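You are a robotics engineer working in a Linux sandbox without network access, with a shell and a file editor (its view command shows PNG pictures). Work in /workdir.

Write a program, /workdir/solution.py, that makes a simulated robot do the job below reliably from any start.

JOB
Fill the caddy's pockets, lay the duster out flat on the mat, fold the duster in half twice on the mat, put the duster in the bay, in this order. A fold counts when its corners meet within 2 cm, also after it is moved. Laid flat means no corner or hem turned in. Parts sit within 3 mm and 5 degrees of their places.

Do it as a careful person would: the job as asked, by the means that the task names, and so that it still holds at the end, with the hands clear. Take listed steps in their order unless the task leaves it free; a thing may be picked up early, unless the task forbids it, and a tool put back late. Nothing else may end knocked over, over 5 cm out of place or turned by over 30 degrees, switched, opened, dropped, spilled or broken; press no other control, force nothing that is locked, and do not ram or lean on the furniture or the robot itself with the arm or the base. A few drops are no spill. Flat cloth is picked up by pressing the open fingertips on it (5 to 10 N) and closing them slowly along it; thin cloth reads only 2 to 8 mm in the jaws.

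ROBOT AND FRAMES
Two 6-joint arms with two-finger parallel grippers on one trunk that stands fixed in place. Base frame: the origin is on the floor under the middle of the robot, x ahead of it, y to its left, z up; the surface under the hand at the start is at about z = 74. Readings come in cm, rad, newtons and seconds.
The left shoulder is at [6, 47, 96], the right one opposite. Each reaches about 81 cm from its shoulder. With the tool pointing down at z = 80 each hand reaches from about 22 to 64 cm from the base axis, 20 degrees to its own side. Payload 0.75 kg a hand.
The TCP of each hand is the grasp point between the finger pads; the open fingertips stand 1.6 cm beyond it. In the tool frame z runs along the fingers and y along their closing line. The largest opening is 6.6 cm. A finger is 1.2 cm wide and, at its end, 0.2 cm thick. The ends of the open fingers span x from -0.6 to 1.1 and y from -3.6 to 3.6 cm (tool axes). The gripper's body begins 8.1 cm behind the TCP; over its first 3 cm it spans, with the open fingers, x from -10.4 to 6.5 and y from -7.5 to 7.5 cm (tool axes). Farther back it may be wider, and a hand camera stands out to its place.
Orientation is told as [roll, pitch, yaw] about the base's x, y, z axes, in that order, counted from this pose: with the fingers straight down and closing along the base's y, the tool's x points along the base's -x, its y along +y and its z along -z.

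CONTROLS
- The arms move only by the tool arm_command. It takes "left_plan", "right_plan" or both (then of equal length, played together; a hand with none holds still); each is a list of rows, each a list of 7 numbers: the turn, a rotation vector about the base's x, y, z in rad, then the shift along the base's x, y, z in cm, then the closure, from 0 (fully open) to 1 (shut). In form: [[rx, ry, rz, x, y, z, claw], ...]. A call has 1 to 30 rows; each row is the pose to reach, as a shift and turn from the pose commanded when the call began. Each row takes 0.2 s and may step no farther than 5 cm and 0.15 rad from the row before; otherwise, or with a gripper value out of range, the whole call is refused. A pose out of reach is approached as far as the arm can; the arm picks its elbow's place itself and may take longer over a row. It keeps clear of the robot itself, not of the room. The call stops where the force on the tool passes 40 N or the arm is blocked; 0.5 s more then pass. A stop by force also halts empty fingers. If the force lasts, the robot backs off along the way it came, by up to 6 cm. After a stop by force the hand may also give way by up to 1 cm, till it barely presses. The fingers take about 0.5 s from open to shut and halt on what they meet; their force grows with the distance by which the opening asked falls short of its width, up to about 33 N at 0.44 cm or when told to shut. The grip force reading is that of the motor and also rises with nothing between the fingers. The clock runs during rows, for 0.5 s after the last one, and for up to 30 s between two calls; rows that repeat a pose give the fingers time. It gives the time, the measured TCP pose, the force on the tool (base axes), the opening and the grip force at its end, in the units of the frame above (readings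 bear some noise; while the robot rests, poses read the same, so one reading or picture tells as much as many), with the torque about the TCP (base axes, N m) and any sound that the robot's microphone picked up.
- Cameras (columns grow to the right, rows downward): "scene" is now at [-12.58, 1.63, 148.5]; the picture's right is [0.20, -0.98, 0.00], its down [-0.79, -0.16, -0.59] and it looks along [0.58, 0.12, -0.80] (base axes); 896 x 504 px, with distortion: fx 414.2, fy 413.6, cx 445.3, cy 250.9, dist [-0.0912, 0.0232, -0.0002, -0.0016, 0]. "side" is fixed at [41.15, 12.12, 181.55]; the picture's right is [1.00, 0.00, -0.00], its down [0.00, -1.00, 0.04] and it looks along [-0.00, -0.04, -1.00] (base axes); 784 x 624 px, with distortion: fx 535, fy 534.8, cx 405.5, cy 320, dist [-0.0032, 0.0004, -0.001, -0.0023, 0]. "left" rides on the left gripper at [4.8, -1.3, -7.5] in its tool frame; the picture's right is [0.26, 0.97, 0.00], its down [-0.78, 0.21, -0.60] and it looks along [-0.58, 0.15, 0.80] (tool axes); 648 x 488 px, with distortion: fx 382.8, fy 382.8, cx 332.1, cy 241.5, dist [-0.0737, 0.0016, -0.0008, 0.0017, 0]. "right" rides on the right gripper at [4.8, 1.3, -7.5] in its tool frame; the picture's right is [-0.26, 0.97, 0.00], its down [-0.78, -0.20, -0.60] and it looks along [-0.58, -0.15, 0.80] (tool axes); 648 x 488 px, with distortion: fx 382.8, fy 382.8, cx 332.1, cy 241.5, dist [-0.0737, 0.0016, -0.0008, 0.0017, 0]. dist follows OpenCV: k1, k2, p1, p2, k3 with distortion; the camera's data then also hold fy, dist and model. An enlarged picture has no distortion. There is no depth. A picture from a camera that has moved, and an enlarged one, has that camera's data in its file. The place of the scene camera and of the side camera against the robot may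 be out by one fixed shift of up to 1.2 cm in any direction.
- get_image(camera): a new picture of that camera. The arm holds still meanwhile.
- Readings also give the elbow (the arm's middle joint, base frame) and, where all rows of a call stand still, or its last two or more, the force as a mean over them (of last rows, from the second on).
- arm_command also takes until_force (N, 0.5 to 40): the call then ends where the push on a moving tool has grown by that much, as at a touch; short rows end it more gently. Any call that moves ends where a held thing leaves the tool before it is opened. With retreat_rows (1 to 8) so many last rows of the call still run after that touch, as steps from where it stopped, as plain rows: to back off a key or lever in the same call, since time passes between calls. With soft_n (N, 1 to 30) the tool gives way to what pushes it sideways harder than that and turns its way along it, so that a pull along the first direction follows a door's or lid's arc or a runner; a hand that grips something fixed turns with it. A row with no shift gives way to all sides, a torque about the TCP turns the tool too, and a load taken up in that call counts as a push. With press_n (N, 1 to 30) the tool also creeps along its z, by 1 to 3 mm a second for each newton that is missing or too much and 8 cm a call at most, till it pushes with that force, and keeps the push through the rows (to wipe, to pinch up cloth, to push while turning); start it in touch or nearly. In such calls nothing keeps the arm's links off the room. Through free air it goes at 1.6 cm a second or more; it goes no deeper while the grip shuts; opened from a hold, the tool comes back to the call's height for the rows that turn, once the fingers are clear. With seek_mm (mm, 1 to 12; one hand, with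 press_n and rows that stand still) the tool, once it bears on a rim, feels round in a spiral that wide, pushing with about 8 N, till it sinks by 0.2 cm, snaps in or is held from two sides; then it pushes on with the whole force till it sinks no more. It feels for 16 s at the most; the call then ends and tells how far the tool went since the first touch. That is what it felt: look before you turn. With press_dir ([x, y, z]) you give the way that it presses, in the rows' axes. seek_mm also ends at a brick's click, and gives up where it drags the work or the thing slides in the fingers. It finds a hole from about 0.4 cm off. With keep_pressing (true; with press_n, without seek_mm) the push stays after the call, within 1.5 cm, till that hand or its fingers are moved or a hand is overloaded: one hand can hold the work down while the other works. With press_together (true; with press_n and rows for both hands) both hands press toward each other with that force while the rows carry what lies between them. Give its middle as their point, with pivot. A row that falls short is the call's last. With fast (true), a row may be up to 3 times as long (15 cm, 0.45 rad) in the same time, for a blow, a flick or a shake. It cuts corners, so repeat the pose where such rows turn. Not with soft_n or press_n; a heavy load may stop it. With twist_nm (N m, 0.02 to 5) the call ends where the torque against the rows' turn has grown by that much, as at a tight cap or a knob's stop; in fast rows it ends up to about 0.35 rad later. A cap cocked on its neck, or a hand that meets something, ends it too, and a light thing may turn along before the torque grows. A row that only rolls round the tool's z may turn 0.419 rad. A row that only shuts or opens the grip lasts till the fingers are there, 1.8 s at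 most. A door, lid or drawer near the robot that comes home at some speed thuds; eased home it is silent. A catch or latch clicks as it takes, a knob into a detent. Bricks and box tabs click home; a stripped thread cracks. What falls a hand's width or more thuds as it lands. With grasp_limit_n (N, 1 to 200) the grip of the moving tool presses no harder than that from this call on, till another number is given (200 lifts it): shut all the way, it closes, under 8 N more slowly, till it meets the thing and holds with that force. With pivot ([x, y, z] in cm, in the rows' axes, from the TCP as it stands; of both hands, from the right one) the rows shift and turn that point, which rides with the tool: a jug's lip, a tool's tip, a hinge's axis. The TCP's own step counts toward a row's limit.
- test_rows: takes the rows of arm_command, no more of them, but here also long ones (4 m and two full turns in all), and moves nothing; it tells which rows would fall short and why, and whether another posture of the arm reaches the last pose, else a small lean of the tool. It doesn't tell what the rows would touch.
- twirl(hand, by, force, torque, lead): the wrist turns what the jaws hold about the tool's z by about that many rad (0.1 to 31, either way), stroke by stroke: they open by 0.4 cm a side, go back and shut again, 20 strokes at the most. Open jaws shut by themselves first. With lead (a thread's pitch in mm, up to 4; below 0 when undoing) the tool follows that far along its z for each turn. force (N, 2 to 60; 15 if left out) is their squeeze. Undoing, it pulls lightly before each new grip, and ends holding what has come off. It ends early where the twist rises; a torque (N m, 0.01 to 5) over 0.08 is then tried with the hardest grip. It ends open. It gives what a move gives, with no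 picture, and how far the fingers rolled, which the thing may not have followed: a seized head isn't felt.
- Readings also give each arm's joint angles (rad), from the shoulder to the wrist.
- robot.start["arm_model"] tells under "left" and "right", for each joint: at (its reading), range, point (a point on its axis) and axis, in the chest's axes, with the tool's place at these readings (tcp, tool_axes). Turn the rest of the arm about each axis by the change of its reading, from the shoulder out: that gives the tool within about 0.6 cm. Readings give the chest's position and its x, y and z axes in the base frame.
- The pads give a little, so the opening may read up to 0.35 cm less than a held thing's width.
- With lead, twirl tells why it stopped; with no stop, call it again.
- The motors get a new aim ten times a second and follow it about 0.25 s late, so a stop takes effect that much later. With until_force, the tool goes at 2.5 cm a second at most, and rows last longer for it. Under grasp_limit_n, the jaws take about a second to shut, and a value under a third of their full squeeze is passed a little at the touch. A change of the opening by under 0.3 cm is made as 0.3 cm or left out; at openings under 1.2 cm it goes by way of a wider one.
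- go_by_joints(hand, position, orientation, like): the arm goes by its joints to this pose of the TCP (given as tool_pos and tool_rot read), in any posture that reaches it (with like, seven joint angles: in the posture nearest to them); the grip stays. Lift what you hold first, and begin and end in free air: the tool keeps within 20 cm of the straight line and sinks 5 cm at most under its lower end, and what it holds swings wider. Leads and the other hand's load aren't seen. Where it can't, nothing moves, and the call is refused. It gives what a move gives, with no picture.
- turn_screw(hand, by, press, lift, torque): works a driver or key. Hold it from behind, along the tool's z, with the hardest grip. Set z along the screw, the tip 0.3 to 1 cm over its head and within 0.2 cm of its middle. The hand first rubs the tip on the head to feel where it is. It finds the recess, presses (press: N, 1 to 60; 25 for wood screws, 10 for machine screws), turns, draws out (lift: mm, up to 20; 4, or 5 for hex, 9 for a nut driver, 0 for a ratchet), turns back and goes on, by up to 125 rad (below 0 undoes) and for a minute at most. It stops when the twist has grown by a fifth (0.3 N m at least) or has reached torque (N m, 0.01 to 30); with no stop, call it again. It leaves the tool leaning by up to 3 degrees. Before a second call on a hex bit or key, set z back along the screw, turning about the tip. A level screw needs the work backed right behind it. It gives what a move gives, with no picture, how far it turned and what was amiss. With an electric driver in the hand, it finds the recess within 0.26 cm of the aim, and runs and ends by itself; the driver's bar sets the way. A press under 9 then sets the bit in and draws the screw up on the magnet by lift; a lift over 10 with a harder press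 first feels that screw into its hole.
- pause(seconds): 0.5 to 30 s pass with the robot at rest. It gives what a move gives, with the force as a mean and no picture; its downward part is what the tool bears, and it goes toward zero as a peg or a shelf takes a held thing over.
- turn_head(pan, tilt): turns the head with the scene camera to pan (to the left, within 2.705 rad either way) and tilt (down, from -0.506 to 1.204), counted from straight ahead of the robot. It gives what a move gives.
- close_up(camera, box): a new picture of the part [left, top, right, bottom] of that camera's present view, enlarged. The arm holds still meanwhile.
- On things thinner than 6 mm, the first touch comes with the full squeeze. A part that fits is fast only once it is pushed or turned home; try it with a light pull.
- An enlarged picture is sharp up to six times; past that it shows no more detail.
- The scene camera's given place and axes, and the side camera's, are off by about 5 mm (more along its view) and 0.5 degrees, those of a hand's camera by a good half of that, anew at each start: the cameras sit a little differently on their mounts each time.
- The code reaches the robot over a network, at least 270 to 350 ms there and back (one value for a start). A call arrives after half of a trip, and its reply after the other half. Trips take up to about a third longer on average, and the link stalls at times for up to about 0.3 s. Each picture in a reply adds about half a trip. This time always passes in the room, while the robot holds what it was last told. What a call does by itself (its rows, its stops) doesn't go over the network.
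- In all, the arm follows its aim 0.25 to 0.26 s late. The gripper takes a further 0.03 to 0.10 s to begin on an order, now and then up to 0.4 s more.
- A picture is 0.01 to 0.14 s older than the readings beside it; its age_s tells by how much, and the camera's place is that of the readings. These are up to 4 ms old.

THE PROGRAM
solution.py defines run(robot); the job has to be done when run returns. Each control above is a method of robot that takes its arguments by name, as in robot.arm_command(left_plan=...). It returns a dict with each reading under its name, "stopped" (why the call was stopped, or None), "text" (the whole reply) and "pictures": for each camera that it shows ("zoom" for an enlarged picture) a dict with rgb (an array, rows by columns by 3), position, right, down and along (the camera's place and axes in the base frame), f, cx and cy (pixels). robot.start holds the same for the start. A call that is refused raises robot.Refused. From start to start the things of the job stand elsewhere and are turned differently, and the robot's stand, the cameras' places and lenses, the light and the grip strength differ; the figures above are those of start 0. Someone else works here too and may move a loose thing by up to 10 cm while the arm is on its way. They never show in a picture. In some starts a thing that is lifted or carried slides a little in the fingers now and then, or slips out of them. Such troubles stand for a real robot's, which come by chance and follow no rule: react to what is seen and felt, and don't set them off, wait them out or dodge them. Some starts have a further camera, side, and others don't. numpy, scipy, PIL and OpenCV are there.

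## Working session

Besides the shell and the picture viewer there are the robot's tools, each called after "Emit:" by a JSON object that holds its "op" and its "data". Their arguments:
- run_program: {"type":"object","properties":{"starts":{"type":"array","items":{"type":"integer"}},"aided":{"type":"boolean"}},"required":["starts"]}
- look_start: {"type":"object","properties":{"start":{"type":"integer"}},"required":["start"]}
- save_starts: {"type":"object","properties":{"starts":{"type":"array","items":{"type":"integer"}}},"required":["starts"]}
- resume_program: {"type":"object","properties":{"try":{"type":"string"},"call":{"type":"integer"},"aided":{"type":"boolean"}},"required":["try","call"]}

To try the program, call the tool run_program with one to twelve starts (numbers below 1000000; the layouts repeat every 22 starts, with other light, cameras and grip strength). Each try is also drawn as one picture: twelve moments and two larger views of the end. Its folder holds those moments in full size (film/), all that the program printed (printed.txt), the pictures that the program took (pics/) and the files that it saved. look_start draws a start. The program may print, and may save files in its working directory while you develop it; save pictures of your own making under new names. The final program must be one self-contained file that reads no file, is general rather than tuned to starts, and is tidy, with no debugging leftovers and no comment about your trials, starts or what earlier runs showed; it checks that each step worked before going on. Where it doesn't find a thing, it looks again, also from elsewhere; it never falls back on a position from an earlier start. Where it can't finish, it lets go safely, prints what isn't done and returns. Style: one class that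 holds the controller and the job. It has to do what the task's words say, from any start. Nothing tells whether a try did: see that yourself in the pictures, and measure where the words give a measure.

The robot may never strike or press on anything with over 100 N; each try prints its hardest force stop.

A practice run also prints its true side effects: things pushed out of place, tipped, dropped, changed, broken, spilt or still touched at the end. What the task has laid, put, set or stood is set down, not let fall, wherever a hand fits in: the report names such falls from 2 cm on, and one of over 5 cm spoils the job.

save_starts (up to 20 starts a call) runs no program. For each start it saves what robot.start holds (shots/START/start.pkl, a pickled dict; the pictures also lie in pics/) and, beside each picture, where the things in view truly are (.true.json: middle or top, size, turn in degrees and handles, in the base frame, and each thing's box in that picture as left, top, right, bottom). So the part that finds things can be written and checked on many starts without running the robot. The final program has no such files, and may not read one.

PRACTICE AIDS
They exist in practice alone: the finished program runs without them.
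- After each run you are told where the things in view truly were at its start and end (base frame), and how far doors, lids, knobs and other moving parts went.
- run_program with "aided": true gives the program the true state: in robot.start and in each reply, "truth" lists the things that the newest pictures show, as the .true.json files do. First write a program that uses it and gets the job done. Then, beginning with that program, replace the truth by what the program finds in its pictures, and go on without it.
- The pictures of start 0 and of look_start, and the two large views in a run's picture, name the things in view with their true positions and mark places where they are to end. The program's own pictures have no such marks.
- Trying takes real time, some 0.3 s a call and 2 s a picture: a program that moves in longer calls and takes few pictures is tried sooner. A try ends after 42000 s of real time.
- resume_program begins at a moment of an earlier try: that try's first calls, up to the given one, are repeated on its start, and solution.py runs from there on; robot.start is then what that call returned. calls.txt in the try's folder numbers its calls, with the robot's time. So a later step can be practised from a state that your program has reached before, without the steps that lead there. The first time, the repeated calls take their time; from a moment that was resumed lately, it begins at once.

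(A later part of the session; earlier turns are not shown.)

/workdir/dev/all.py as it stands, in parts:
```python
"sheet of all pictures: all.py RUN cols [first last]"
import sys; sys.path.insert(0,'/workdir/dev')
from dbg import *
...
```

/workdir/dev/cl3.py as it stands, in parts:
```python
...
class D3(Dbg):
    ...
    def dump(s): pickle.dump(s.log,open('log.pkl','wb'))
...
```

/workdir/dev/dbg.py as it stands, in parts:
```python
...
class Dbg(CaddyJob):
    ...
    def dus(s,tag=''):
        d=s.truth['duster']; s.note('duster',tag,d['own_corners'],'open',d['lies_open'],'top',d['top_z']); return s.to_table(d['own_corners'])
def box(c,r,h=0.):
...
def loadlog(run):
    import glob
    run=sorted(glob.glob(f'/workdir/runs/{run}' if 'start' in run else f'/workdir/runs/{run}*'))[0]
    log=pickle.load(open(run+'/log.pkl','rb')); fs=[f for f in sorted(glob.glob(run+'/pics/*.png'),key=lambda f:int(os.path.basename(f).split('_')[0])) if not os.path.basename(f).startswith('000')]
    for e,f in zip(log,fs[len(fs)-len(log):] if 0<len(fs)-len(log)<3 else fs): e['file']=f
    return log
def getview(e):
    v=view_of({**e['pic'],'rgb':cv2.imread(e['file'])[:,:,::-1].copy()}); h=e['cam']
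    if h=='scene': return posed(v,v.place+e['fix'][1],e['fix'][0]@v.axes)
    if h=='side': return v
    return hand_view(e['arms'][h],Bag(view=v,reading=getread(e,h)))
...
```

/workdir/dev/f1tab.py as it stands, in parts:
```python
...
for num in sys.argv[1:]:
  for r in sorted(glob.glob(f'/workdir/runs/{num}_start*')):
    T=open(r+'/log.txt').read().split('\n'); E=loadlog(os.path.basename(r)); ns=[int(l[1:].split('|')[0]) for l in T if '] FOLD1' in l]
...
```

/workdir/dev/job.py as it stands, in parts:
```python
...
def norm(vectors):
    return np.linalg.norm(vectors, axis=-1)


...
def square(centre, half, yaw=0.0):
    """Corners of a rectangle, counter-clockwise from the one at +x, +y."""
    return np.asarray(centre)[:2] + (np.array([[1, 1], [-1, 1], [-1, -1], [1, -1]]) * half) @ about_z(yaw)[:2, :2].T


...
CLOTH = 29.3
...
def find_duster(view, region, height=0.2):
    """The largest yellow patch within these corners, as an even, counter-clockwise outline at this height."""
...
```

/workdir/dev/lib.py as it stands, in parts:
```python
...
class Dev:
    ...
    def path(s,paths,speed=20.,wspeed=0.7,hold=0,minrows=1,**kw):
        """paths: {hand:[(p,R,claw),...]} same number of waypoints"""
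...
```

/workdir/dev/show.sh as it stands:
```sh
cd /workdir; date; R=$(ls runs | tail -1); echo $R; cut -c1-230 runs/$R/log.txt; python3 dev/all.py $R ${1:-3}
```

```bash
cd /workdir; cat > dev/sf.py <<'E'
import sys,glob,re; sys.path.insert(0,'/workdir/dev')
from dbg import *
rows=[]
for num in sys.argv[1:]:
  for r in sorted(glob.glob(f'/workdir/runs/{num}_start*')):
    T=open(r+'/log.txt').read().split('\n'); E=loadlog(os.path.basename(r)); ns=[int(l[1:].split('|')[0]) for l in T if '] FOLD1' in l]
    for k,n in enumerate(ns):
        D=[e for e in E if e['tag']=='duster']; a=[e for e in D if e['n']<=n][-1]; b=[e for e in D if e['n']>n]
        if not b: continue
        C0,C1=(np.array(e['truth']['duster']['own_corners']) for e in(a,b[0]))
        o=np.argsort(-C0[:,0]); far=sorted(o[:2],key=lambda k:-C0[k,1]); near=sorted(o[2:],key=lambda k:-C0[k,1])
        Er=np.array([(C1[q]-C1[p])[:2] for p,q in zip(far,near)])
        d,f=(find_duster(getview(e),square(e['mat'].centre,[25,62])) for e in(b[0],a)); s=d.shape; f=f.shape
        rows.append(dict(name=r[-11:].split('/')[-1].replace('start','')+f'.{k}',E=Er,s=s,f=f,outline=d.outline,file=b[0]['file'],flat=a['file'],top=a['truth']['duster']['top_z']-74))
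pickle.dump(rows,open('/tmp/sf.pkl','wb'))
for w in sorted(rows,key=lambda w:norm(w['E']).max()):
    s,f=w['s'],w['f']; print('%-9s %.1f'%(w['name'],norm(w['E']).max()),w['E'].ravel().round(1),s.sides.round(1),s.blunt.round(1),'%.1f %.2f'%(s.stray,s.skew),'| flat %.1f %.1f %.1f %.2f top %.1f'%(np.abs(f.sides-CLOTH).max(),f.blunt.max(),f.stray,f.skew,w['top']))
E
python3 dev/sf.py 044 047 050 052 053 067 079 | cut -c1-150
```

```text
050_13.1  0.5 [ 0.3  0.2 -0.5 -0.1] [15.2 29.7 15.3 29.7] [0.5 0.3 0.2 0.5] 0.4 0.01 | flat 0.6 0.6 0.4 0.02 top 1.3
052_9.1   0.5 [-0.2 -0.1 -0.5  0.2] [14.8 30.  13.6 29.2] [0.5 0.3 0.1 0.3] 0.4 0.07 | flat 1.0 0.7 0.5 0.05 top 1.9
052_8.0   0.6 [ 0.   0.3 -0.6  0.1] [13.6 29.6 14.4 29.8] [0.4 0.5 0.5 0.3] 0.5 0.03 | flat 0.8 0.6 0.6 0.06 top 1.1
052_16.1  0.6 [ 0.2  0.  -0.5 -0.4] [13.8 29.3 14.2 29.6] [0.3 1.9 0.2 0.2] 1.3 0.03 | flat 1.0 0.5 0.9 0.06 top 1.6
053_9.0   0.9 [-0.8 -0.3 -0.3 -0.2] [15.1 29.8 15.  29.4] [0.5 1.2 0.4 0.1] 1.1 0.03 | flat 0.4 0.5 0.4 0.03 top 0.7
047_19.0  0.9 [-0.2  0.1 -0.5 -0.7] [13.9 29.8 13.9 30. ] [0.7 0.1 0.2 0.4] 0.5 0.03 | flat 0.8 0.8 0.6 0.04 top 1.4
044_4.0   0.9 [-0.5  0.5 -0.8  0.4] [13.7 29.7 15.4 30.1] [0.9 0.4 0.2 0.4] 0.9 0.07 | flat 0.6 0.6 0.5 0.01 top 1.0
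052_0.0   0.9 [-0.6 -0.1 -0.9  0. ] [14.4 29.8 13.7 29.2] [0.8 0.4 0.2 0.3] 0.8 0.04 | flat 0.8 0.7 0.5 0.02 top 0.7
050_9.1   1.0 [-0.8 -0.6 -0.5 -0.3] [13.7 29.9 14.2 29.5] [0.5 0.1 0.7 0.1] 0.6 0.05 | flat 0.9 0.6 0.9 0.05 top 1.3
050_14.0  1.0 [-0.9  0.5 -0.8  0.3] [14.  30.  14.2 29.4] [0.4 0.3 0.3 0. ] 0.3 0.03 | flat 0.1 0.5 0.4 0.02 top 0.7
050_6.0   1.1 [ 0.  -0.9 -0.6 -0.9] [15.4 29.9 14.1 30.2] [0.1 0.6 0.2 0.8] 0.6 0.08 | flat 0.7 0.8 0.7 0.03 top 1.2
052_10.0  1.1 [-1.1  0.  -0.9 -0.5] [14.  29.9 13.9 29.5] [0.5 0.1 0.1 0.6] 0.5 0.03 | flat 0.4 0.5 0.6 0.02 top 0.8
052_6.0   1.1 [ 0.   0.5 -1.1  0. ] [13.8 29.9 14.3 29.6] [0.1 0.3 0.1 0.8] 0.7 0.06 | flat 0.6 0.6 0.9 0.05 top 1.7
050_13.0  1.1 [-0.1  1.1 -0.1 -0.8] [14.6 29.5 15.  29.6] [0.6 0.2 0.2 0.7] 0.7 0.02 | flat 0.8 0.9 0.7 0.03 top 1.4
044_14.1  1.1 [-1.1 -0.1 -1.   0. ] [14.1 30.  14.2 29.5] [0.2 0.2 0.  0.8] 0.6 0.03 | flat 0.4 0.5 0.4 0.02 top 0.8
052_1.0   1.1 [-0.9 -0.4 -0.7 -0.9] [14.4 30.  13.6 30. ] [1.  0.1 0.3 0.8] 0.7 0.05 | flat 0.4 0.8 0.6 0.07 top 1.1
052_16.0  1.2 [-1.2  0.  -1.1  0.2] [14.1 29.1 14.  30.2] [0.3 0.3 0.5 0.8] 0.6 0.07 | flat 0.3 0.8 0.6 0.03 top 1.0
044_6.0   1.2 [-1.2  0.1 -0.8 -0.2] [13.8 30.  14.  29.5] [0.4 0.2 0.3 0.4] 0.3 0.03 | flat 0.7 0.9 0.8 0.04 top 0.7
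044_0.0   1.2 [-1.1  0.5 -1.   0.4] [13.8 29.9 13.9 30. ] [0.3 0.1 0.1 0.6] 0.6 0.01 | flat 0.6 0.6 0.6 0.02 top 0.7
052_16.3  1.3 [-0.6 -1.1 -0.7 -0.9] [14.1 28.6 14.  31. ] [0.5 0.4 0.2 0.9] 0.7 0.13 | flat 0.4 0.4 0.4 0.05 top 0.9
044_15.0  1.3 [-0.9 -0.4 -1.1 -0.6] [14.3 29.8 14.  29.8] [0.2 0.  0.2 0.7] 0.5 0.01 | flat 0.5 0.6 0.7 0.03 top 0.9
052_6.3   1.3 [-0.9  0.9 -0.3  0. ] [13.2 29.8 14.4 29.1] [0.8 1.1 0.5 0.4] 1.3 0.06 | flat 0.4 0.8 0.6 0.03 top 0.9
052_6.4   1.3 [-1.3  0.   0.  -0.3] [14.  30.  13.7 29.4] [0.4 0.9 0.4 0.2] 1.2 0.06 | flat 1.0 0.7 0.5 0.07 top 1.5
052_13.1  1.3 [-1.2  0.2 -0.2 -1.3] [13.7 30.  14.1 29.5] [0.3 0.1 0.1 0.3] 0.9 0.03 | flat 0.5 0.5 1.1 0.02 top 2.5
052_9.3   1.3 [-1.1 -0.1 -0.9 -1. ] [14.  29.8 14.1 29.9] [0.9 0.2 0.1 0.8] 0.7 0.01 | flat 0.9 0.9 0.9 0.06 top 1.8
047_10.0  1.4 [-1.  -0.5 -1.3 -0.5] [13.5 29.6 14.1 29.8] [0.5 0.4 0.3 0.4] 0.3 0.03 | flat 0.6 0.5 0.6 0.02 top 0.9
050_16.0  1.4 [-1.3 -0.5 -1.1 -0.5] [13.6 29.7 14.2 29.6] [0.2 0.1 0.1 1.1] 0.8 0.02 | flat 0.4 0.9 0.7 0.02 top 1.3
052_9.2   1.4 [-1.2  0.8 -0.5  0.5] [14.5 29.8 13.3 29.6] [0.5 0.1 0.1 0.3] 0.5 0.06 | flat 0.5 0.4 0.5 0.02 top 1.3
052_3.0   1.5 [-0.3  0.1 -1.4 -0.4] [13.6 29.8 15.1 29.9] [0.9 0.2 0.3 1.3] 1.2 0.03 | flat 0.4 1.1 1.0 0.03 top 1.8
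052_5.0   1.5 [-0.7  0.4 -1.4 -0.5] [14.3 29.7 13.9 29.6] [0.9 0.1 0.  0.5] 0.7 0.02 | flat 0.5 0.7 0.5 0.01 top 0.9
052_6.1   1.5 [-0.7  0.7 -1.5  0.1] [13.8 29.9 14.4 29.7] [0.7 0.3 0.2 0.6] 0.6 0.03 | flat 0.4 0.7 0.6 0.06 top 1.3
050_12.0  1.6 [-1.3  0.9 -0.8 -0.4] [13.6 29.7 14.3 29.7] [0.8 0.1 0.2 0.5] 0.7 0.03 | flat 0.3 0.5 0.4 0.02 top 0.9
052_13.0  1.6 [-0.3  1.6  0.1 -0.2] [14.4 29.9 13.9 29.6] [1.2 0.1 0.  0.2] 0.8 0.06 | flat 0.5 0.9 0.6 0.02 top 1.7
067_9.0   1.9 [-1.3  1.2  0.8  1.7] [13.5 30.  15.1 30.9] [1.7 0.4 0.9 0.6] 1.3 0.09 | flat 0.6 0.6 0.5 0.01 top 0.7
052_14.2  1.9 [-1.   0.9 -1.9  0. ] [15.8 29.8 14.5 29.6] [2.9 0.  0.5 0.2] 2.1 0.07 | flat 0.6 1.0 0.7 0.03 top 1.2
052_9.0   1.9 [-1.9 -0.2 -1.5 -0.2] [14.7 29.9 13.8 29.2] [0.2 0.3 0.1 0.2] 0.5 0.06 | flat 0.4 0.5 0.4 0.03 top 0.7
044_11.0  1.9 [-1.9  0.3 -0.4  0.1] [14.3 30.1 14.  29.5] [0.4 0.2 0.1 1.1] 0.8 0.04 | flat 0.3 0.9 0.8 0.01 top 1.1
044_14.0  1.9 [-0.8  0.  -1.9 -0.3] [13.3 29.8 14.4 29.5] [0.1 0.2 0.2 0.9] 0.5 0.09 | flat 1.2 1.1 0.9 0.06 top 1.3
079_9.0   1.9 [ 1.7 -0.9 -0.3 -0.9] [14.7 29.3 14.9 29.9] [1.1 0.2 0.4 0.4] 0.9 0.05 | flat 0.4 0.5 0.4 0.03 top 0.7
052_6.5   2.3 [-0.8 -0.8 -2.2 -0.7] [14.3 30.1 15.2 29.8] [0.6 0.2 0.2 0.5] 0.5 0.04 | flat 0.6 0.6 0.5 0.02 top 1.1
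044_4.1   2.4 [-2.4  0.2 -2.   0.3] [15.  29.9 14.9 29.5] [0.5 0.1 0.1 0.2] 0.3 0.02 | flat 0.7 0.6 0.4 0.02 top 1.1
050_9.2   2.6 [-0.4  2.6 -0.7 -1. ] [15.1 29.6 14.8 29.3] [0.6 0.7 0.7 0.7] 0.9 0.02 | flat 0.9 1.0 0.9 0.01 top 1.5
044_20.0  2.8 [-0.8 -0.9 -2.7 -0.8] [14.4 30.5 14.6 29.8] [0.1 0.8 0.9 1.2] 1.1 0.08 | flat 0.9 0.9 0.7 0.05 top 1.2
050_8.0   2.8 [-2.1 -1.9  0.6 -1.6] [14.7 29.7 14.9 29.9] [0.4 0.  0.6 1.1] 0.9 0.01 | flat 0.4 1.0 0.8 0.04 top 2.3
052_6.2   2.9 [-0.4 -1.1 -2.4 -1.7] [12.9 29.7 16.5 30.6] [0.6 0.1 1.2 1.5] 1.1 0.10 | flat 0.5 0.7 0.5 0.02 top 1.9
044_16.0  3.0 [ 2.2 -2.  -1.6 -1.7] [15.3 29.6 14.  31.7] [1.6 1.  0.5 0.7] 1.7 0.10 | flat 0.9 1.1 0.7 0.08 top 1.3
047_15.0  3.3 [-2.9  1.6  0.   0.9] [12.9 29.8 14.5 30.5] [1.5 0.3 1.3 0.4] 1.1 0.12 | flat 0.4 1.1 0.7 0.01 top 1.1
052_0.1   3.5 [-1.1  0.4 -2.  -2.9] [13.9 29.2 14.6 29.4] [0.4 0.  0.3 1.7] 1.9 0.03 | flat 0.4 0.7 0.5 0.01 top 0.7
047_14.0  3.5 [-3.5  0.5 -1.   0.6] [13.7 29.6 14.9 30. ] [0.8 0.2 0.3 0.3] 0.8 0.07 | flat 0.7 0.5 0.3 0.04 top 1.4
052_14.0  4.7 [-3.4  3.3 -0.7  1.4] [17.  30.6 14.3 29.4] [1.3 1.2 0.9 0.1] 0.9 0.10 | flat 0.5 1.0 0.7 0.03 top 1.6
052_16.2  4.8 [-3.8  2.5 -3.  -3.7] [15.9 29.9 12.2 28.5] [1.7 0.5 0.4 2.3] 2.2 0.14 | flat 0.7 0.4 0.7 0.05 top 1.3
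050_9.0   5.0 [-0.1 -1.2 -4.3 -2.5] [14.9 30.7 12.2 29.1] [0.7 0.9 1.7 0.8] 2.3 0.12 | flat 0.6 0.6 0.5 0.02 top 0.7
052_14.1  5.6 [-5.2  2.  -1.5  2.3] [16.9 30.5 14.6 31. ] [1.5 1.3 0.5 0.3] 1.5 0.11 | flat 0.7 0.5 0.6 0.02 top 1.2
044_0.1   29.0 [-24.1   0.8 -29.    0.4] [25.1 30.2 29.6 29.8] [0.2 0.5 1.3 1.4] 1.1 0.09 | flat 0.7 0.7 0.6 0.02 top 1.0
```

```bash
cd /workdir; wc -l src/*.py; cat src/f_duster.py
```

```text
   397 src/a_geom.py
   187 src/b_cloth.py
   322 src/c_parts.py
   202 src/d_ctrl.py
   295 src/e_caddy.py
   609 src/f_duster.py
  2012 total

    # ------------------------------------------------------------ handling cloth

    first_force, hem_along, ridge_bias, fold_bias = 4, 3.3, 0.3, {LEFT: 0.55, RIGHT: 0.55}

    def tip(self, hand):
        place, axes = self.pose(hand)
        return place + tip_offset(axes)

    def is_clear(self, place, axes, gap):
        """Whether the gripper keeps off the table, the robot's deck and the back of the bench."""
        points = body(place, axes, gap)
        x, height = points[:, 0], points[:, 2] - TABLE
        base = min(norm(points[:, :2] - arm.shoulder[:2]).min() for arm in self.arms.values())
        return not (np.any(height[16:] < 0.7) or np.any((x < 18.3) & (height < 9.5)) or base < 11.8
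                    or np.any((x > self.mat.centre[0] + 22 + 0.3 * height) & (height < 28)))

    def stance(self, hand, spot, yaw, lean=0.0, gap=4.5, roll=0.0):
        """A pose with the fingertips at the spot, leaning as near to the given angle as can be."""
        blocks = [block for block in self.blocks() if block[2] > FLOOR]
        for tried in sorted(np.arange(-0.5, 0.78, 0.06), key=lambda angle: abs(angle - lean)):
            pose = tip_pose(spot, tool_axes(yaw, tried, roll))
            if reaches(self.arms[hand], *pose) and self.is_clear(*pose, gap) and clearance(body(*pose, gap), blocks) > 0.8:
                return pose
        return None

    def reaching(self, hand, spot, height, axes, ahead=(1.0, 0.0)):
        """A pose with the fingertips at the spot. As far as need be, they tip ahead or away from the shoulder."""
        spot = at_height(spot, height)
        out = unit((spot - self.arms[hand].shoulder)[:2])
        twist = wrap(heading(out) - heading(-across(axes[:2, 1])))
        for short, (tip, tilt, share) in product(np.arange(0, 30, 1.5), WAYS_TO_REACH):
            tipped = turn(level(-tilt * across(out))) @ turn(level(-tip * across(ahead))) @ about_z(share * twist) @ axes
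            pose = tip_pose(spot - level(short * out), tipped)
            if reaches(self.arms[hand], *pose) and self.is_clear(*pose, 0.0):
                return pose
        return self.goal(hand)

    def carry(self, paths, speed=14.0, **options):
        """Lead the fingertips through waypoints (spot, height, axes)."""
        return self.travel({hand: [self.reaching(hand, *point) for point in path] for hand, path in paths.items()},
                           speed=speed, **options)

    def lay_down(self, paths, speed=14.0):
        """Carry the fingertips down through waypoints, making up on the way for how high they really are."""
        for points in zip(*paths.values()):
            poses = {hand: self.reaching(hand, *point) for hand, point in zip(paths, points)}
            self.travel({hand: [(place + (self.goal(hand)[0] - self.pose(hand)[0]) * UP, axes)]
                         for hand, (place, axes) in poses.items()}, speed=speed)

    def correct(self, poses, deeper=0.0):
        """Add what the tools lack of these poses to their command."""
        paths = {}
        for hand, (place, axes) in poses.items():
            now, goal = self.pose(hand), self.goal(hand)
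            paths[hand] = [(goal[0] + place - now[0] - deeper * UP, axes @ now[1].T @ goal[1])]
        self.travel(paths, speed=6, rest=1)

    def come_down(self, poses, gap, clear=8.0):
        """Bring open fingers over these poses, and gently down into them."""
        paths = {}
        for hand, (place, axes) in poses.items():
            start = self.goal(hand)[0]
            paths[hand] = [(np.r_[start[:2], max(start[2], place[2] + clear)],), (place + clear * UP, axes, gap),
                           (place + 1.5 * UP,)]
        self.travel(paths, rest=1)
        self.correct(poses, -0.6)
        self.correct(poses)

    def gather(self, slides, stride=0.65, lead=0, **options):
        """Shut the fingers slowly along the cloth, while each hand slides as given, so many rows ahead of them."""
        paths = {}
        for hand, slide in slides.items():
            place, gap = self.goal(hand)[0], self.gap[hand]
            steps = [gap] * (4 if options else 1) + list(np.arange(gap - stride, 1.58, -stride)) + [1.3, 0.55, 0.0]
            paths[hand] = [(place + slide * (1 - later / gap), None, step)
                           for step, later in zip(steps, steps[lead:] + [0.0] * lead)]
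        if not self.travel(paths, **options):
            self.travel({hand: [(None, None, 0.0)] for hand in slides}, rest=2)

    def holds_cloth(self, hand):
        return self.opening(hand) > 0.08

    def holds_four_plies(self, hand):
        return 0.28 < self.opening(hand) < 0.66

    def take_up(self, hands):
        """Raise a pinch a little, and grip anew where the fingers have jammed short of full force."""
        low = {hand: self.pose(hand)[0] for hand in hands}
        self.travel({hand: [(self.goal(hand)[0] + 2.8 * UP,)] for hand in hands}, speed=8, rest=1)
        for hand in hands:
            self.aim[hand][0][2] = self.reading(hand)[0][2] + 0.7
        for _ in range(3):
            weak = [hand for hand in hands if self.holds_cloth(hand) and self.state[hand + "_grasp_force"] < 12]
            if not weak:
                break
            self.travel({hand: [(low[hand] + 0.3 * UP,), (), (None, None, 1.3), (None, None, 0.0), self.goal(hand)]
                         for hand in weak}, rest=1)

    def pinch(self, poses, gap=4.5, inward=None):
        """Press the open fingertips on the cloth and pinch it up. True if every hand has it.

        Of two hands, each keeps its inner finger still, so that they don't pull against one another.
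        A hand that comes up empty tries again, harder, and a little nearer to the inward point.
        """
        middle, empty = np.mean([place for place, _ in poses.values()], 0), dict(poses)
        for force in (self.first_force, 7, 9):
            self.come_down(empty, gap)
            self.gather({hand: level(axes[:, 1]) * (axes[:, 1] @ unit(level(middle - place))) * (gap / 2 - 0.1)
                         for hand, (place, axes) in empty.items()}, **pressing(force))
            self.take_up(empty)
            empty = {hand: (place if inward is None else place + level(unit(inward - place[:2])), axes)
                     for hand, (place, axes) in empty.items() if not self.holds_cloth(hand)}
            if not empty:
                break
        return all(map(self.holds_cloth, poses))

    def straddle(self, poses):
        """Shut the fingers on what stands up between them, without pressing on the cloth below."""
        self.come_down(poses, 5.0, 6.0)
        self.gather({hand: 0.0 for hand in poses})
        self.take_up(poses)

    def raise_ridge(self, hand, spot, yaw, gap, force):
        """Rest the wide-open fingers on the cloth and narrow them to this gap, so that a ridge is left standing."""
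        pose = self.stance(hand, at_height(spot, 0.4), yaw, gap=WIDE_GAP)
        if pose is None:
            return False
        self.come_down({hand: pose}, WIDE_GAP, 5.0)
        steps = np.r_[[WIDE_GAP] * 3, np.linspace(WIDE_GAP, gap, 8)]
        self.travel({hand: [(None, None, step) for step in steps]}, rest=1, **pressing(force))
        self.aim[hand] = self.reading(hand)
        self.travel({hand: [(pose[0] + 0.8 * UP,), (pose[0] + 1.5 * UP, None, gap + 2), (pose[0] + 7 * UP,)]}, speed=9)
        return True

    def draw_along(self, hand, spot, shift, floor=0.0):
        """Press the shut fingers on the cloth and draw it along as it lies. False if that is out of reach."""
        shoulder = self.arms[hand].shoulder[:2]
        farthest = max((spot, spot + shift), key=lambda point: norm(point - shoulder))
        pose = self.stance(hand, at_height(farthest, floor + 0.4), heading(farthest - shoulder), gap=0.0)
        if pose is None:
            return False
        self.come_down({hand: (pose[0] + level(spot - farthest), pose[1])}, 0.0, 5.0)
        self.travel({hand: [(), (), (), (self.goal(hand)[0] + level(shift + 0.4 * unit(shift)),)]},
                    speed=7, rest=1, **pressing(3))
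        self.aim[hand] = self.reading(hand)
        self.park(hand)
        return True

    def swivel(self, start, end, angle):
        """Press the open fingers on folded cloth and turn it as it lies, while they go from start to end."""
        hand = min(SIDE, key=lambda hand: norm(np.array([start, end]) - self.arms[hand].shoulder[:2]).max())
        yaw = heading(start - self.arms[hand].shoulder[:2]) - angle / 2
        self.come_down({hand: tip_pose(at_height(start, 0.4), tool_axes(yaw))}, WIDE_GAP, 5.0)
        place, axes = self.goal(hand)
        path = [(place + level(part * (end - start)), about_z(part * angle) @ axes) for part in np.linspace(0.25, 1, 4)]
        self.travel({hand: [(), (), (), *path]}, speed=5, rest=1, **pressing(3))
        self.aim[hand] = self.reading(hand)
        self.park(hand)

    def quarter_turn(self, shape, way, centre):
        """Turn folded cloth by a quarter, to the left if the way is 1, and bring it to this centre. Its new shape."""
        angle = way * np.pi / 2 - shape.yaw
        for _ in range(5):
            step, yaw = np.clip(1.12 * angle, -1, 1), shape.yaw
            self.swivel(shape.centre, centre, step)
            shape = self.see_shape()
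            if shape is None:
                break
            angle -= 0.7 * step + wrap(shape.yaw - yaw - 0.7 * step, np.pi / 2)
            if abs(angle) < 0.2 and norm(shape.centre - centre) < 2.2:
                return shape
        return None

    def smooth_out(self, sweeps, further=0.0):
        """Set pinches down and open the fingers along the cloth, so that it lies flat again."""
        self.correct({hand: (self.pose(hand)[0] + (TABLE + 0.15 - self.tip(hand)[2]) * UP, self.pose(hand)[1])
                      for hand in sweeps}, 0.3)
        self.travel({hand: [(self.goal(hand)[0] + level(sweep), None, 4.5)] for hand, sweep in sweeps.items()}, rows=4, rest=1)
        if further:
            self.travel({hand: [(self.goal(hand)[0] + [0, further * SIDE[hand], 0],)] for hand in sweeps}, speed=6, rest=1)
        self.park(*sweeps)

    def put_back(self, *hands):
        self.smooth_out({hand: np.zeros(2) for hand in hands})

    def let_go(self, hands, sweep):
        """Open the fingers and draw them out of a crease, tipping it over."""
        paths = {}
        for hand in hands:
            place = self.goal(hand)[0]
            paths[hand] = [(None, None, 2.0), (place + 1.3 * UP,), (place + np.r_[sweep, 1.8], None, 3.0),
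                           (place + np.r_[1.2 * sweep, 7],)]
        self.travel(paths, speed=8)
        self.park(*hands)

    # ------------------------------------------------------------ opening the duster

    def see_duster(self):
        """The duster's outline and shape from an enlarged picture, looking round for it if need be."""
        bench, region = square(self.mat.centre, [25, 62]), square(self.work_centre(False), [25, 30])
        for _ in range(3):
            duster = find_duster(self.scene(at_height(region, 0.0)), bench)
            if duster and duster.whole:
                break
            duster = find_duster(self.scene(), bench)
            if duster:
                region = square(duster.centre, 27)
        return duster

    def work_centre(self, on_mat=True):
        """The place for the open duster that both arms reach best: wholly on the mat, or anywhere near it."""
        room = np.full(2, MAT_HALF - CLOTH / 2 - 1.5) if on_mat else np.array([5.5, 14.0])
        return np.clip([43.5, 0.0], self.mat.centre - room, self.mat.centre + room)

    def pinch_near(self, hand, duster, tip, yaw, lean=0.0, within=1.5, room=0.95):
        """The best pinch at a tip of the outline, with both fingertips this far on the cloth, and its cost."""
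        offsets = np.mgrid[-7:7.1:0.35, -7:7.1:0.35].reshape(2, -1).T
        middles = tip.spot + offsets[depth_in(duster.outline, tip.spot + offsets) > room + 0.3]
        parallax = np.clip(4 * tip.rough - 0.6, 0, 1.5) * unit(tip.spot - duster.view.place[:2])
        options = []
        for change in np.linspace(-within, within, 13):
            ends = square([0, 0], [0.6, 2.1], yaw + change)
            depth = depth_in(duster.outline, middles + np.vstack([ends, ends + parallax])[:, None]).min(0)
            costs = norm(middles - tip.spot) + 6 * np.maximum(room - depth, 0)
            if len(costs):
                options.append((costs.min() + 3 * abs(change) / (1 + within), middles[costs.argmin()], yaw + change))
        for cost, middle, facing in sorted(options, key=lambda option: option[0]):
            pose = self.stance(hand, at_height(middle, 0.3), facing, lean)
            if pose:
                return Bag(pose=pose, cost=cost)
        return None

    def pinch_pair(self, duster, tips, **options):
        """Pinches for both hands at two tips, or None. They close along their line if there is room for it."""
        line = np.pi / 2 + wrap(heading(tips[LEFT].spot - tips[RIGHT].spot) - np.pi / 2)
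        if abs(line - np.pi / 2) > 1.9:
            return None
        for facing, lean in ((False, 0.0), (True, 0.3), (True, 0.7)):
            grips = {hand: self.pinch_near(hand, duster, tips[hand], line - np.pi * ((hand == LEFT) if facing else 0.5),
                                           lean, **options) for hand in SIDE}
            if all(grips.values()):
                left, right = (grip.pose for grip in grips.values())
                if cdist(body(*left, 4.5), body(*right, 4.5)).min() > 3 and (facing or norm(left[0] - right[0]) > 21):
                    return Bag(poses={LEFT: left, RIGHT: right}, facing=facing, roll=0.0,
                               costs=[grip.cost for grip in grips.values()])
        return None

    def hem_pinches(self, duster, shape):
        """Pinches on the near hem of a duster that is mostly open, just in from its corners, or None."""
        if duster.area < 0.76 * CLOTH ** 2 or shape.skew > 0.35 or shape.sides[1] < CLOTH - 3:
            return None
        tips = {}
        for hand, corner in ((LEFT, 1), (RIGHT, 2)):
            along = unit(shape.corners[3 - corner] - shape.corners[corner])
            axes = np.array([along, SIDE[hand] * across(along)])
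            near = duster.outline[norm(duster.outline - shape.corners[corner]) < shape.blunt[corner] + 3]
            tips[hand] = Bag(spot=((near @ axes.T).min(0) + [self.hem_along, 1.1]) @ axes, rough=0.0)
        return self.pinch_pair(duster, tips, within=0.4, room=0.3)

    def best_pair(self, duster, tips, whim):
        """The best two-handed pass that the arms can make, or None. With some whim it isn't always the same."""
        pairs = [(pair_merit(duster, a, b) + whim * self.dice.random(), a, b)
                 for a, b in permutations(tips, 2) if norm(a.spot - b.spot) > 14]
< truncated lines 273-331 >
...* way, 4.2)]))
        hold.width -= 0.0 if hold.facing else min(2.4, hold.width - 17.5)
        self.lay_down(self.apart(hold, [(end, 1.0)]))
        if hold.facing:
            self.smooth_out({hand: 2.6 * way for hand in SIDE})
        else:
            self.smooth_out({hand: 0.8 * way + [0, 2 * SIDE[hand]] for hand in SIDE}, 1.5)

    def trail(self, duster, hand, pose):
        """Hang the duster from one pinch, so that it untwists, and trail it across the bench."""
        if not self.pinch({hand: pose}, inward=duster.centre):
            self.park(hand)
            return
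        start, end = self.work_centre(False) + {LEFT: [[1, -16], [-6, 22]], RIGHT: [[11, 14], [-10, -12]]}[hand]
        axes = tool_axes(heading(start - self.arms[hand].shoulder[:2]))
        self.carry({hand: [(self.tip(hand), 15.0, pose[1]), ((self.tip(hand)[:2] + start) / 2, 36.0, axes),
                           (start, 36.0, axes)]}, speed=16)
        self.lay_down({hand: [(start + part * (end - start), height, axes)
                              for part, height in ((0.5, 19.0), (0.9, 4.5), (1.0, 1.5))]})
        self.smooth_out({hand: 1.5 * unit(end - start)})
        self.laid = [end, end]

    def bend_back(self, shape, corner):
        """Grip a corner that stands up by its faces and bend it the other way, so that it stays flat."""
        inward, options = bisector(shape, corner), []
        spot = shape.corners[corner] + 1.9 * inward
        for hand, side in product(SIDE, (1, -1)):
            yaw, shoulder = heading(side * across(inward)), self.arms[hand].shoulder[:2]
            pose, twist = self.stance(hand, at_height(spot, 0.45), yaw, gap=5.0), abs(wrap(yaw - heading(spot - shoulder)))
            if pose and twist < 2.2:
                options.append((twist + 3 * abs(pose[1][2, 0]) + 0.05 * norm(spot + 12 * inward - shoulder), hand, pose))
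        if not options:
            return False
        _, hand, pose = min(options, key=itemgetter(0))
        self.straddle({hand: pose})
        if not self.holds_cloth(hand):
            self.park(hand)
            return True
        for stroke in (((2, 6), (8, 6), (12, 2), (13, 0.7)), ((9, 5), (3, 4.5), (-0.5, 2), (-0.5, 0.8))):
            points = [(spot + reach * inward, height, pose[1]) for reach, height in stroke]
            self.carry({hand: points[:-1]}, speed=12)
            self.lay_down({hand: points[-1:]}, 6)
        self.let_go([hand], -1.5 * inward)
        return True

    def open_further(self, duster, passes):
        """One pass toward a flat duster, chosen by how it lies and by the passes before it. Its kind.

        A corner or hem that is tucked under stays so until the duster has been turned over.
        """
        shape, kinds = duster.shape, [kind for kind, _ in passes]
        corner = standing_corner(duster, shape)
        if corner is not None and "bend" not in kinds[-1:] and self.bend_back(shape, corner):
            return "bend"
        circling = len(kinds) >= 9 and "rough" not in kinds[-9:]
        hold = None if circling or self.laid is None else self.hem_pinches(duster, shape)
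        if hold:
            trailing = cdist(shape.corners, np.linspace(*self.laid, 20)).min(1) > 15
            tucked = np.any(shape.blunt[trailing] > 1.15) and kinds[-1:] != ["turn"]
            turning = tucked or [kind for kind in kinds if kind != "bend"][-2:] == ["hem", "hem"]
            self.spread(duster, hold, 1 if turning else -1, not turning)
            return "turn" if turning else "hem"
        areas = [area for _, area in passes[-3:]]
        stuck = len(areas) == 3 and duster.area < min(areas[0] + 20, 0.7 * CLOTH ** 2) and "trail" not in kinds[-3:]
        tips = outline_tips(duster, self.laid)
        hold = None if stuck or self.laid is None else self.best_pair(duster, tips, 0.1 * min(kinds[-3:].count("rough"), 2))
        if hold:
            self.spread(duster, hold, hold.way, False)
            return "rough"
        single = self.best_single(duster, tips)
        if single:
            self.trail(duster, *single)
        return "trail"

    def draw_onto_mat(self, shape):
        """Draw the flat duster to its place by a spot near its leading hem, chosen so that it ends square."""
        rim = square([0, 0], CLOTH / 2 - 2.3)
        options = []
        for home in np.linspace(rim, np.roll(rim, -1, 0), 6, endpoint=False).reshape(-1, 2):
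            arm = about_z(shape.yaw)[:2, :2] @ home
            shift = self.work_centre() + home - shape.centre - arm
            yaw = shape.yaw + across(arm) @ shift / (arm @ arm + 125 + norm(shift) * norm(arm) / 2)
            options.append((10 * abs(yaw) - 3 * unit(arm) @ unit(shift), shape.centre + arm, shift))
        return any(self.draw_along(LEFT if spot[1] + shift[1] / 2 > 0 else RIGHT, spot, shift)
                   for _, spot, shift in sorted(options, key=itemgetter(0))[:6])

    def lay_flat(self):
        """Open the duster pass by pass till it lies flat on the mat. The pinches for its first fold, or None."""
        passes, draws = [], 0
        while self.has_time():
            duster = self.see_duster()
            if duster is None:
                return None
            if is_flat(duster.shape):
                poses = self.first_fold_pinches(duster.shape)
                if poses:
                    return poses
                draws += 1
                if draws % 4 and self.draw_onto_mat(duster.shape):
                    continue
            passes.append((self.open_further(duster, passes), duster.area))
        return None

    def has_time(self):
        return self.state["t"] < TIME_LIMIT

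    # ------------------------------------------------------------ folding

    def is_on_mat(self, shape):
        return bool(np.abs((shape.corners - self.mat.centre) @ about_z(self.mat.yaw)[:2, :2]).max() < MAT_HALF + 0.5)

    def first_fold_pinches(self, shape):
        """Pinches at both ends of the flat duster's middle line, or None if it doesn't lie right."""
        if not self.is_on_mat(shape) or abs(shape.yaw) > 0.35:
            return None
        ends = {LEFT: shape.corners[:2].mean(0), RIGHT: shape.corners[2:].mean(0)}
        line = heading(ends[LEFT] - ends[RIGHT])
        spots = {hand: ends[hand] - 2.2 * SIDE[hand] * toward(line) - self.fold_bias[hand] * across(toward(line)) for hand in SIDE}
        poses = {hand: self.stance(hand, at_height(spots[hand], 0.3), line - np.pi * (hand == LEFT), 0.3) for hand in SIDE}
        return poses if all(poses.values()) else None

    def fold_lengthwise(self, poses):
        """Hang the duster from its middle line and lay it down with the crease toward the robot."""
        if not self.pinch(poses):
            self.put_back(*SIDE)
            return
        hold, end = Bag(facing=True, roll=0.0), np.array([max(self.mat.centre[0] - 14, 34.0), self.work_centre()[1]])
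        self.hang_between(hold, end + [19, 0], 15.5, speed=10, rest=3)
        self.lay_down(self.apart(hold, [(end + [back, 0], height)
                                        for back, height in ((14, 11.5), (8, 9.5), (1.5, 4.5), (0, 3.2), (0, 1.0))]), 10)
        self.let_go(SIDE, np.array([-3.5, 0]))
        self.laid = [end + [0, side * hold.width / 2] for side in (1, -1)]

    def mat_hand(self):
        return LEFT if self.mat.centre[1] > 0 else RIGHT

    def strip_centre(self):
        """The place on the mat for the strip lying along x: as near between the arms as a hand can turn it."""
        hand, x = self.mat_hand(), max(self.mat.centre[0] - 2.4, 41.0)
        shoulder = self.arms[hand].shoulder
        nearest = abs(shoulder[1]) - np.sqrt(57.5 ** 2 - (x - shoulder[0]) ** 2)
        return np.array([x, SIDE[hand] * max(abs(self.mat.centre[1]) - 9.5, nearest)])

    def grip_across(self, strip):
        """Take the strip, which lies along x, by its middle line. True if both hands have both its layers.

        Only at the crease does a pinch raise both layers. So a ridge is begun there and carried on
        toward the open side, and then the hands take it by its ends.
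        """
        ends = {LEFT: strip.corners[:2].mean(0), RIGHT: strip.corners[2:].mean(0)}
        line, near = heading(ends[LEFT] - ends[RIGHT]), self.mat_hand()
        yaws = {hand: line - np.pi * (hand == LEFT) for hand in SIDE}
        ends = {hand: ends[hand] - self.ridge_bias * across(toward(line)) for hand in SIDE}
        raised = all(self.raise_ridge(near, ends[near] + inward * toward(yaws[near]), yaws[near], gap, force)
                     for inward, gap, force in ((1.3, 1.3, 4), (8.5, 2.2, 3)))
        self.park(near)
        if not raised:
            return False
        self.straddle({hand: tip_pose(at_height(ends[hand] + 2.3 * toward(yaws[hand]), 0.75), tool_axes(yaws[hand], 0.75))
                       for hand in SIDE})
        if not all(map(self.holds_four_plies, SIDE)):
            self.put_back(*SIDE)
            return False
        return True

    def fold_across(self):
        """Hang the strip from its middle line and lay it down with the new crease toward the robot."""
        hold, y = Bag(facing=True, roll=0.0), self.strip_centre()[1]
        self.hang_between(hold, np.array([54.0, y]), 15.5, speed=10, rest=3)
        for x, height, hold.roll in ((53, 12.8, 0.2), (45, 10.8, 0.3), (37.5, 1.5, 0.16), (34, 1.2, 0.08)):
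            self.lay_down(self.apart(hold, [(np.array([x, y]), height)]), 10)
        self.let_go(SIDE, np.array([-3.5, 0]))
        self.laid = [np.array([34.0, y + side * hold.width / 2]) for side in (1, -1)]

    def see_shape(self):
        duster = self.see_duster()
        return duster and duster.shape

    def fold_strip(self, strip):
        """Turn the strip so that both hands reach across it, and fold it in half. The shape that it then has."""
        shape = self.quarter_turn(strip, -SIDE[self.mat_hand()], self.strip_centre())
        for _ in range(3):
            if not (shape and has_shape(shape, CLOTH - 1, CLOTH / 2, 3.5)):
                break
            if self.grip_across(shape):
                self.fold_across()
            shape = self.see_shape()
        return shape

    def fold_twice(self):
        """Lay the duster flat and fold it, beginning anew where a fold goes wrong. The packet's shape, or None."""
        for poses in iter(self.lay_flat, None):
            self.fold_lengthwise(poses)
            shape = self.see_shape()
            if shape and is_strip(shape) and self.is_on_mat(shape):
                shape = self.fold_strip(shape)
                if shape and is_packet(shape) and self.is_on_mat(shape):
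                    return shape
        return None

    # ------------------------------------------------------------ stowing

    def bay_centre(self):
        return placed(self.caddy, [BAY_MIDDLE, 0, 0])[:2]

    def scoop(self, packet):
        """Grip the packet at its last crease: one finger pins it while the other slides in. True with all layers."""
        gap, inward = 4.1, across(toward(packet.yaw))
        pose = self.stance(RIGHT, at_height(packet.corners[2:].mean(0) + 0.75 * inward, 0.4), packet.yaw, gap=gap, roll=0.05)
        if pose is None:
            return False
        self.come_down({RIGHT: pose}, gap, 5.0)
        self.gather({RIGHT: level(gap / 2 * inward)}, 0.5, 1, **pressing(3))
        self.take_up([RIGHT])
        if self.opening(RIGHT) < 0.28:
            self.lay_down({RIGHT: [(self.tip(RIGHT), 1.2, pose[1])]}, 6)
            self.let_go([RIGHT], -2.0 * inward)
            return False
        return True

    def lay_in_bay(self, packet):
        """Lead the packet low over the bench, so that its layers keep together, and into the bay."""
        yaw, start = heading(self.caddy[1][:, 0]), self.tip(RIGHT)[:2]
        end, back = self.bay_centre() + about_z(yaw)[:2, :2] @ [0.6, -5.7], across(toward(yaw))
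        self.carry({RIGHT: [(start + [0.2 * (end[0] - start[0]), -3], 4.0, tool_axes(packet.yaw, 0.0, 0.3), back),
                            ([end[0], max(start[1] - 14, end[1] + 25)], 6.0, tool_axes(yaw, 0.0, 0.6), back)]}, speed=10)
        self.lay_down({RIGHT: [(end + before * back, height, tool_axes(yaw, 0.0, 0.6), back)
                               for before, height in ((20, 7.0), (8, 7.0), (2.5, 4.6), (0, 1.7))]}, 9)
        self.let_go([RIGHT], -2.0 * back)

    def see_in_bay(self):
        """The duster in the bay as the hand's camera shows it between the fingers, or None."""
        bay, yaw = self.bay_centre(), heading(self.caddy[1][:, 0])
        self.move(RIGHT, *self.viewpoint(RIGHT, bay, (-13.5, -3, 33)), FULL_GAP, speed=22, rest=3)
        return find_duster(self.glance(RIGHT), square(bay + toward(yaw), BAY_HALF + 2, yaw), FLOOR + 0.4)

    def is_stowed(self):
        """Whether the folded duster lies within the bay. One that touches a wall is drawn to the middle first."""
        for over in (-0.4, 0.0, 0.5):
            duster = self.see_in_bay()
            if not (duster and is_packet(duster.shape)):
                break
            if (np.abs((duster.outline - self.bay_centre()) @ self.caddy[1][:2, :2]) - BAY_HALF).max() < over:
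                return True
            self.draw_along(RIGHT, duster.centre, self.bay_centre() - duster.centre, FLOOR)
        return False

    def stow(self, shape):
        """Turn the packet's last crease toward the caddy and put it in the bay. True once it lies there."""
        shape = self.quarter_turn(shape, 1, np.minimum(self.strip_centre(), [44.0, 6.5]))
        for _ in range(4):
            if not (shape and is_packet(shape)):
                break
            if self.locate_caddy() and self.scoop(shape):
                self.lay_in_bay(shape)
                stowed = self.is_stowed()
                self.park(RIGHT)
                if stowed:
                    return True
            shape = self.see_shape()
        return False

    # ------------------------------------------------------------ the whole job

    def prepare(self):
        """Level the scene camera and calibrate both arms on the mat."""
        self.park(LEFT, RIGHT)
        if not self.find_table():
            return False
        for hand in (RIGHT, LEFT):
            calibrated = self.calibrate(hand)
            self.park(hand)
            if not calibrated:
                return False
        return True

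    def work(self):
        """Do the steps in their order, and tell what is left undone."""
        if not self.prepare():
            return ["all of the job: the mat wasn't seen well enough"]
        undone_steps = [] if self.fill_caddy() else ["filling the caddy's pockets"]
        if self.caddy is None:
            return ["all of the job: the caddy wasn't found"]
        for packet in iter(self.fold_twice, None):
            if self.stow(packet):
                return undone_steps
        return undone_steps + ["laying the duster flat, folding it and putting it in the bay"]
```

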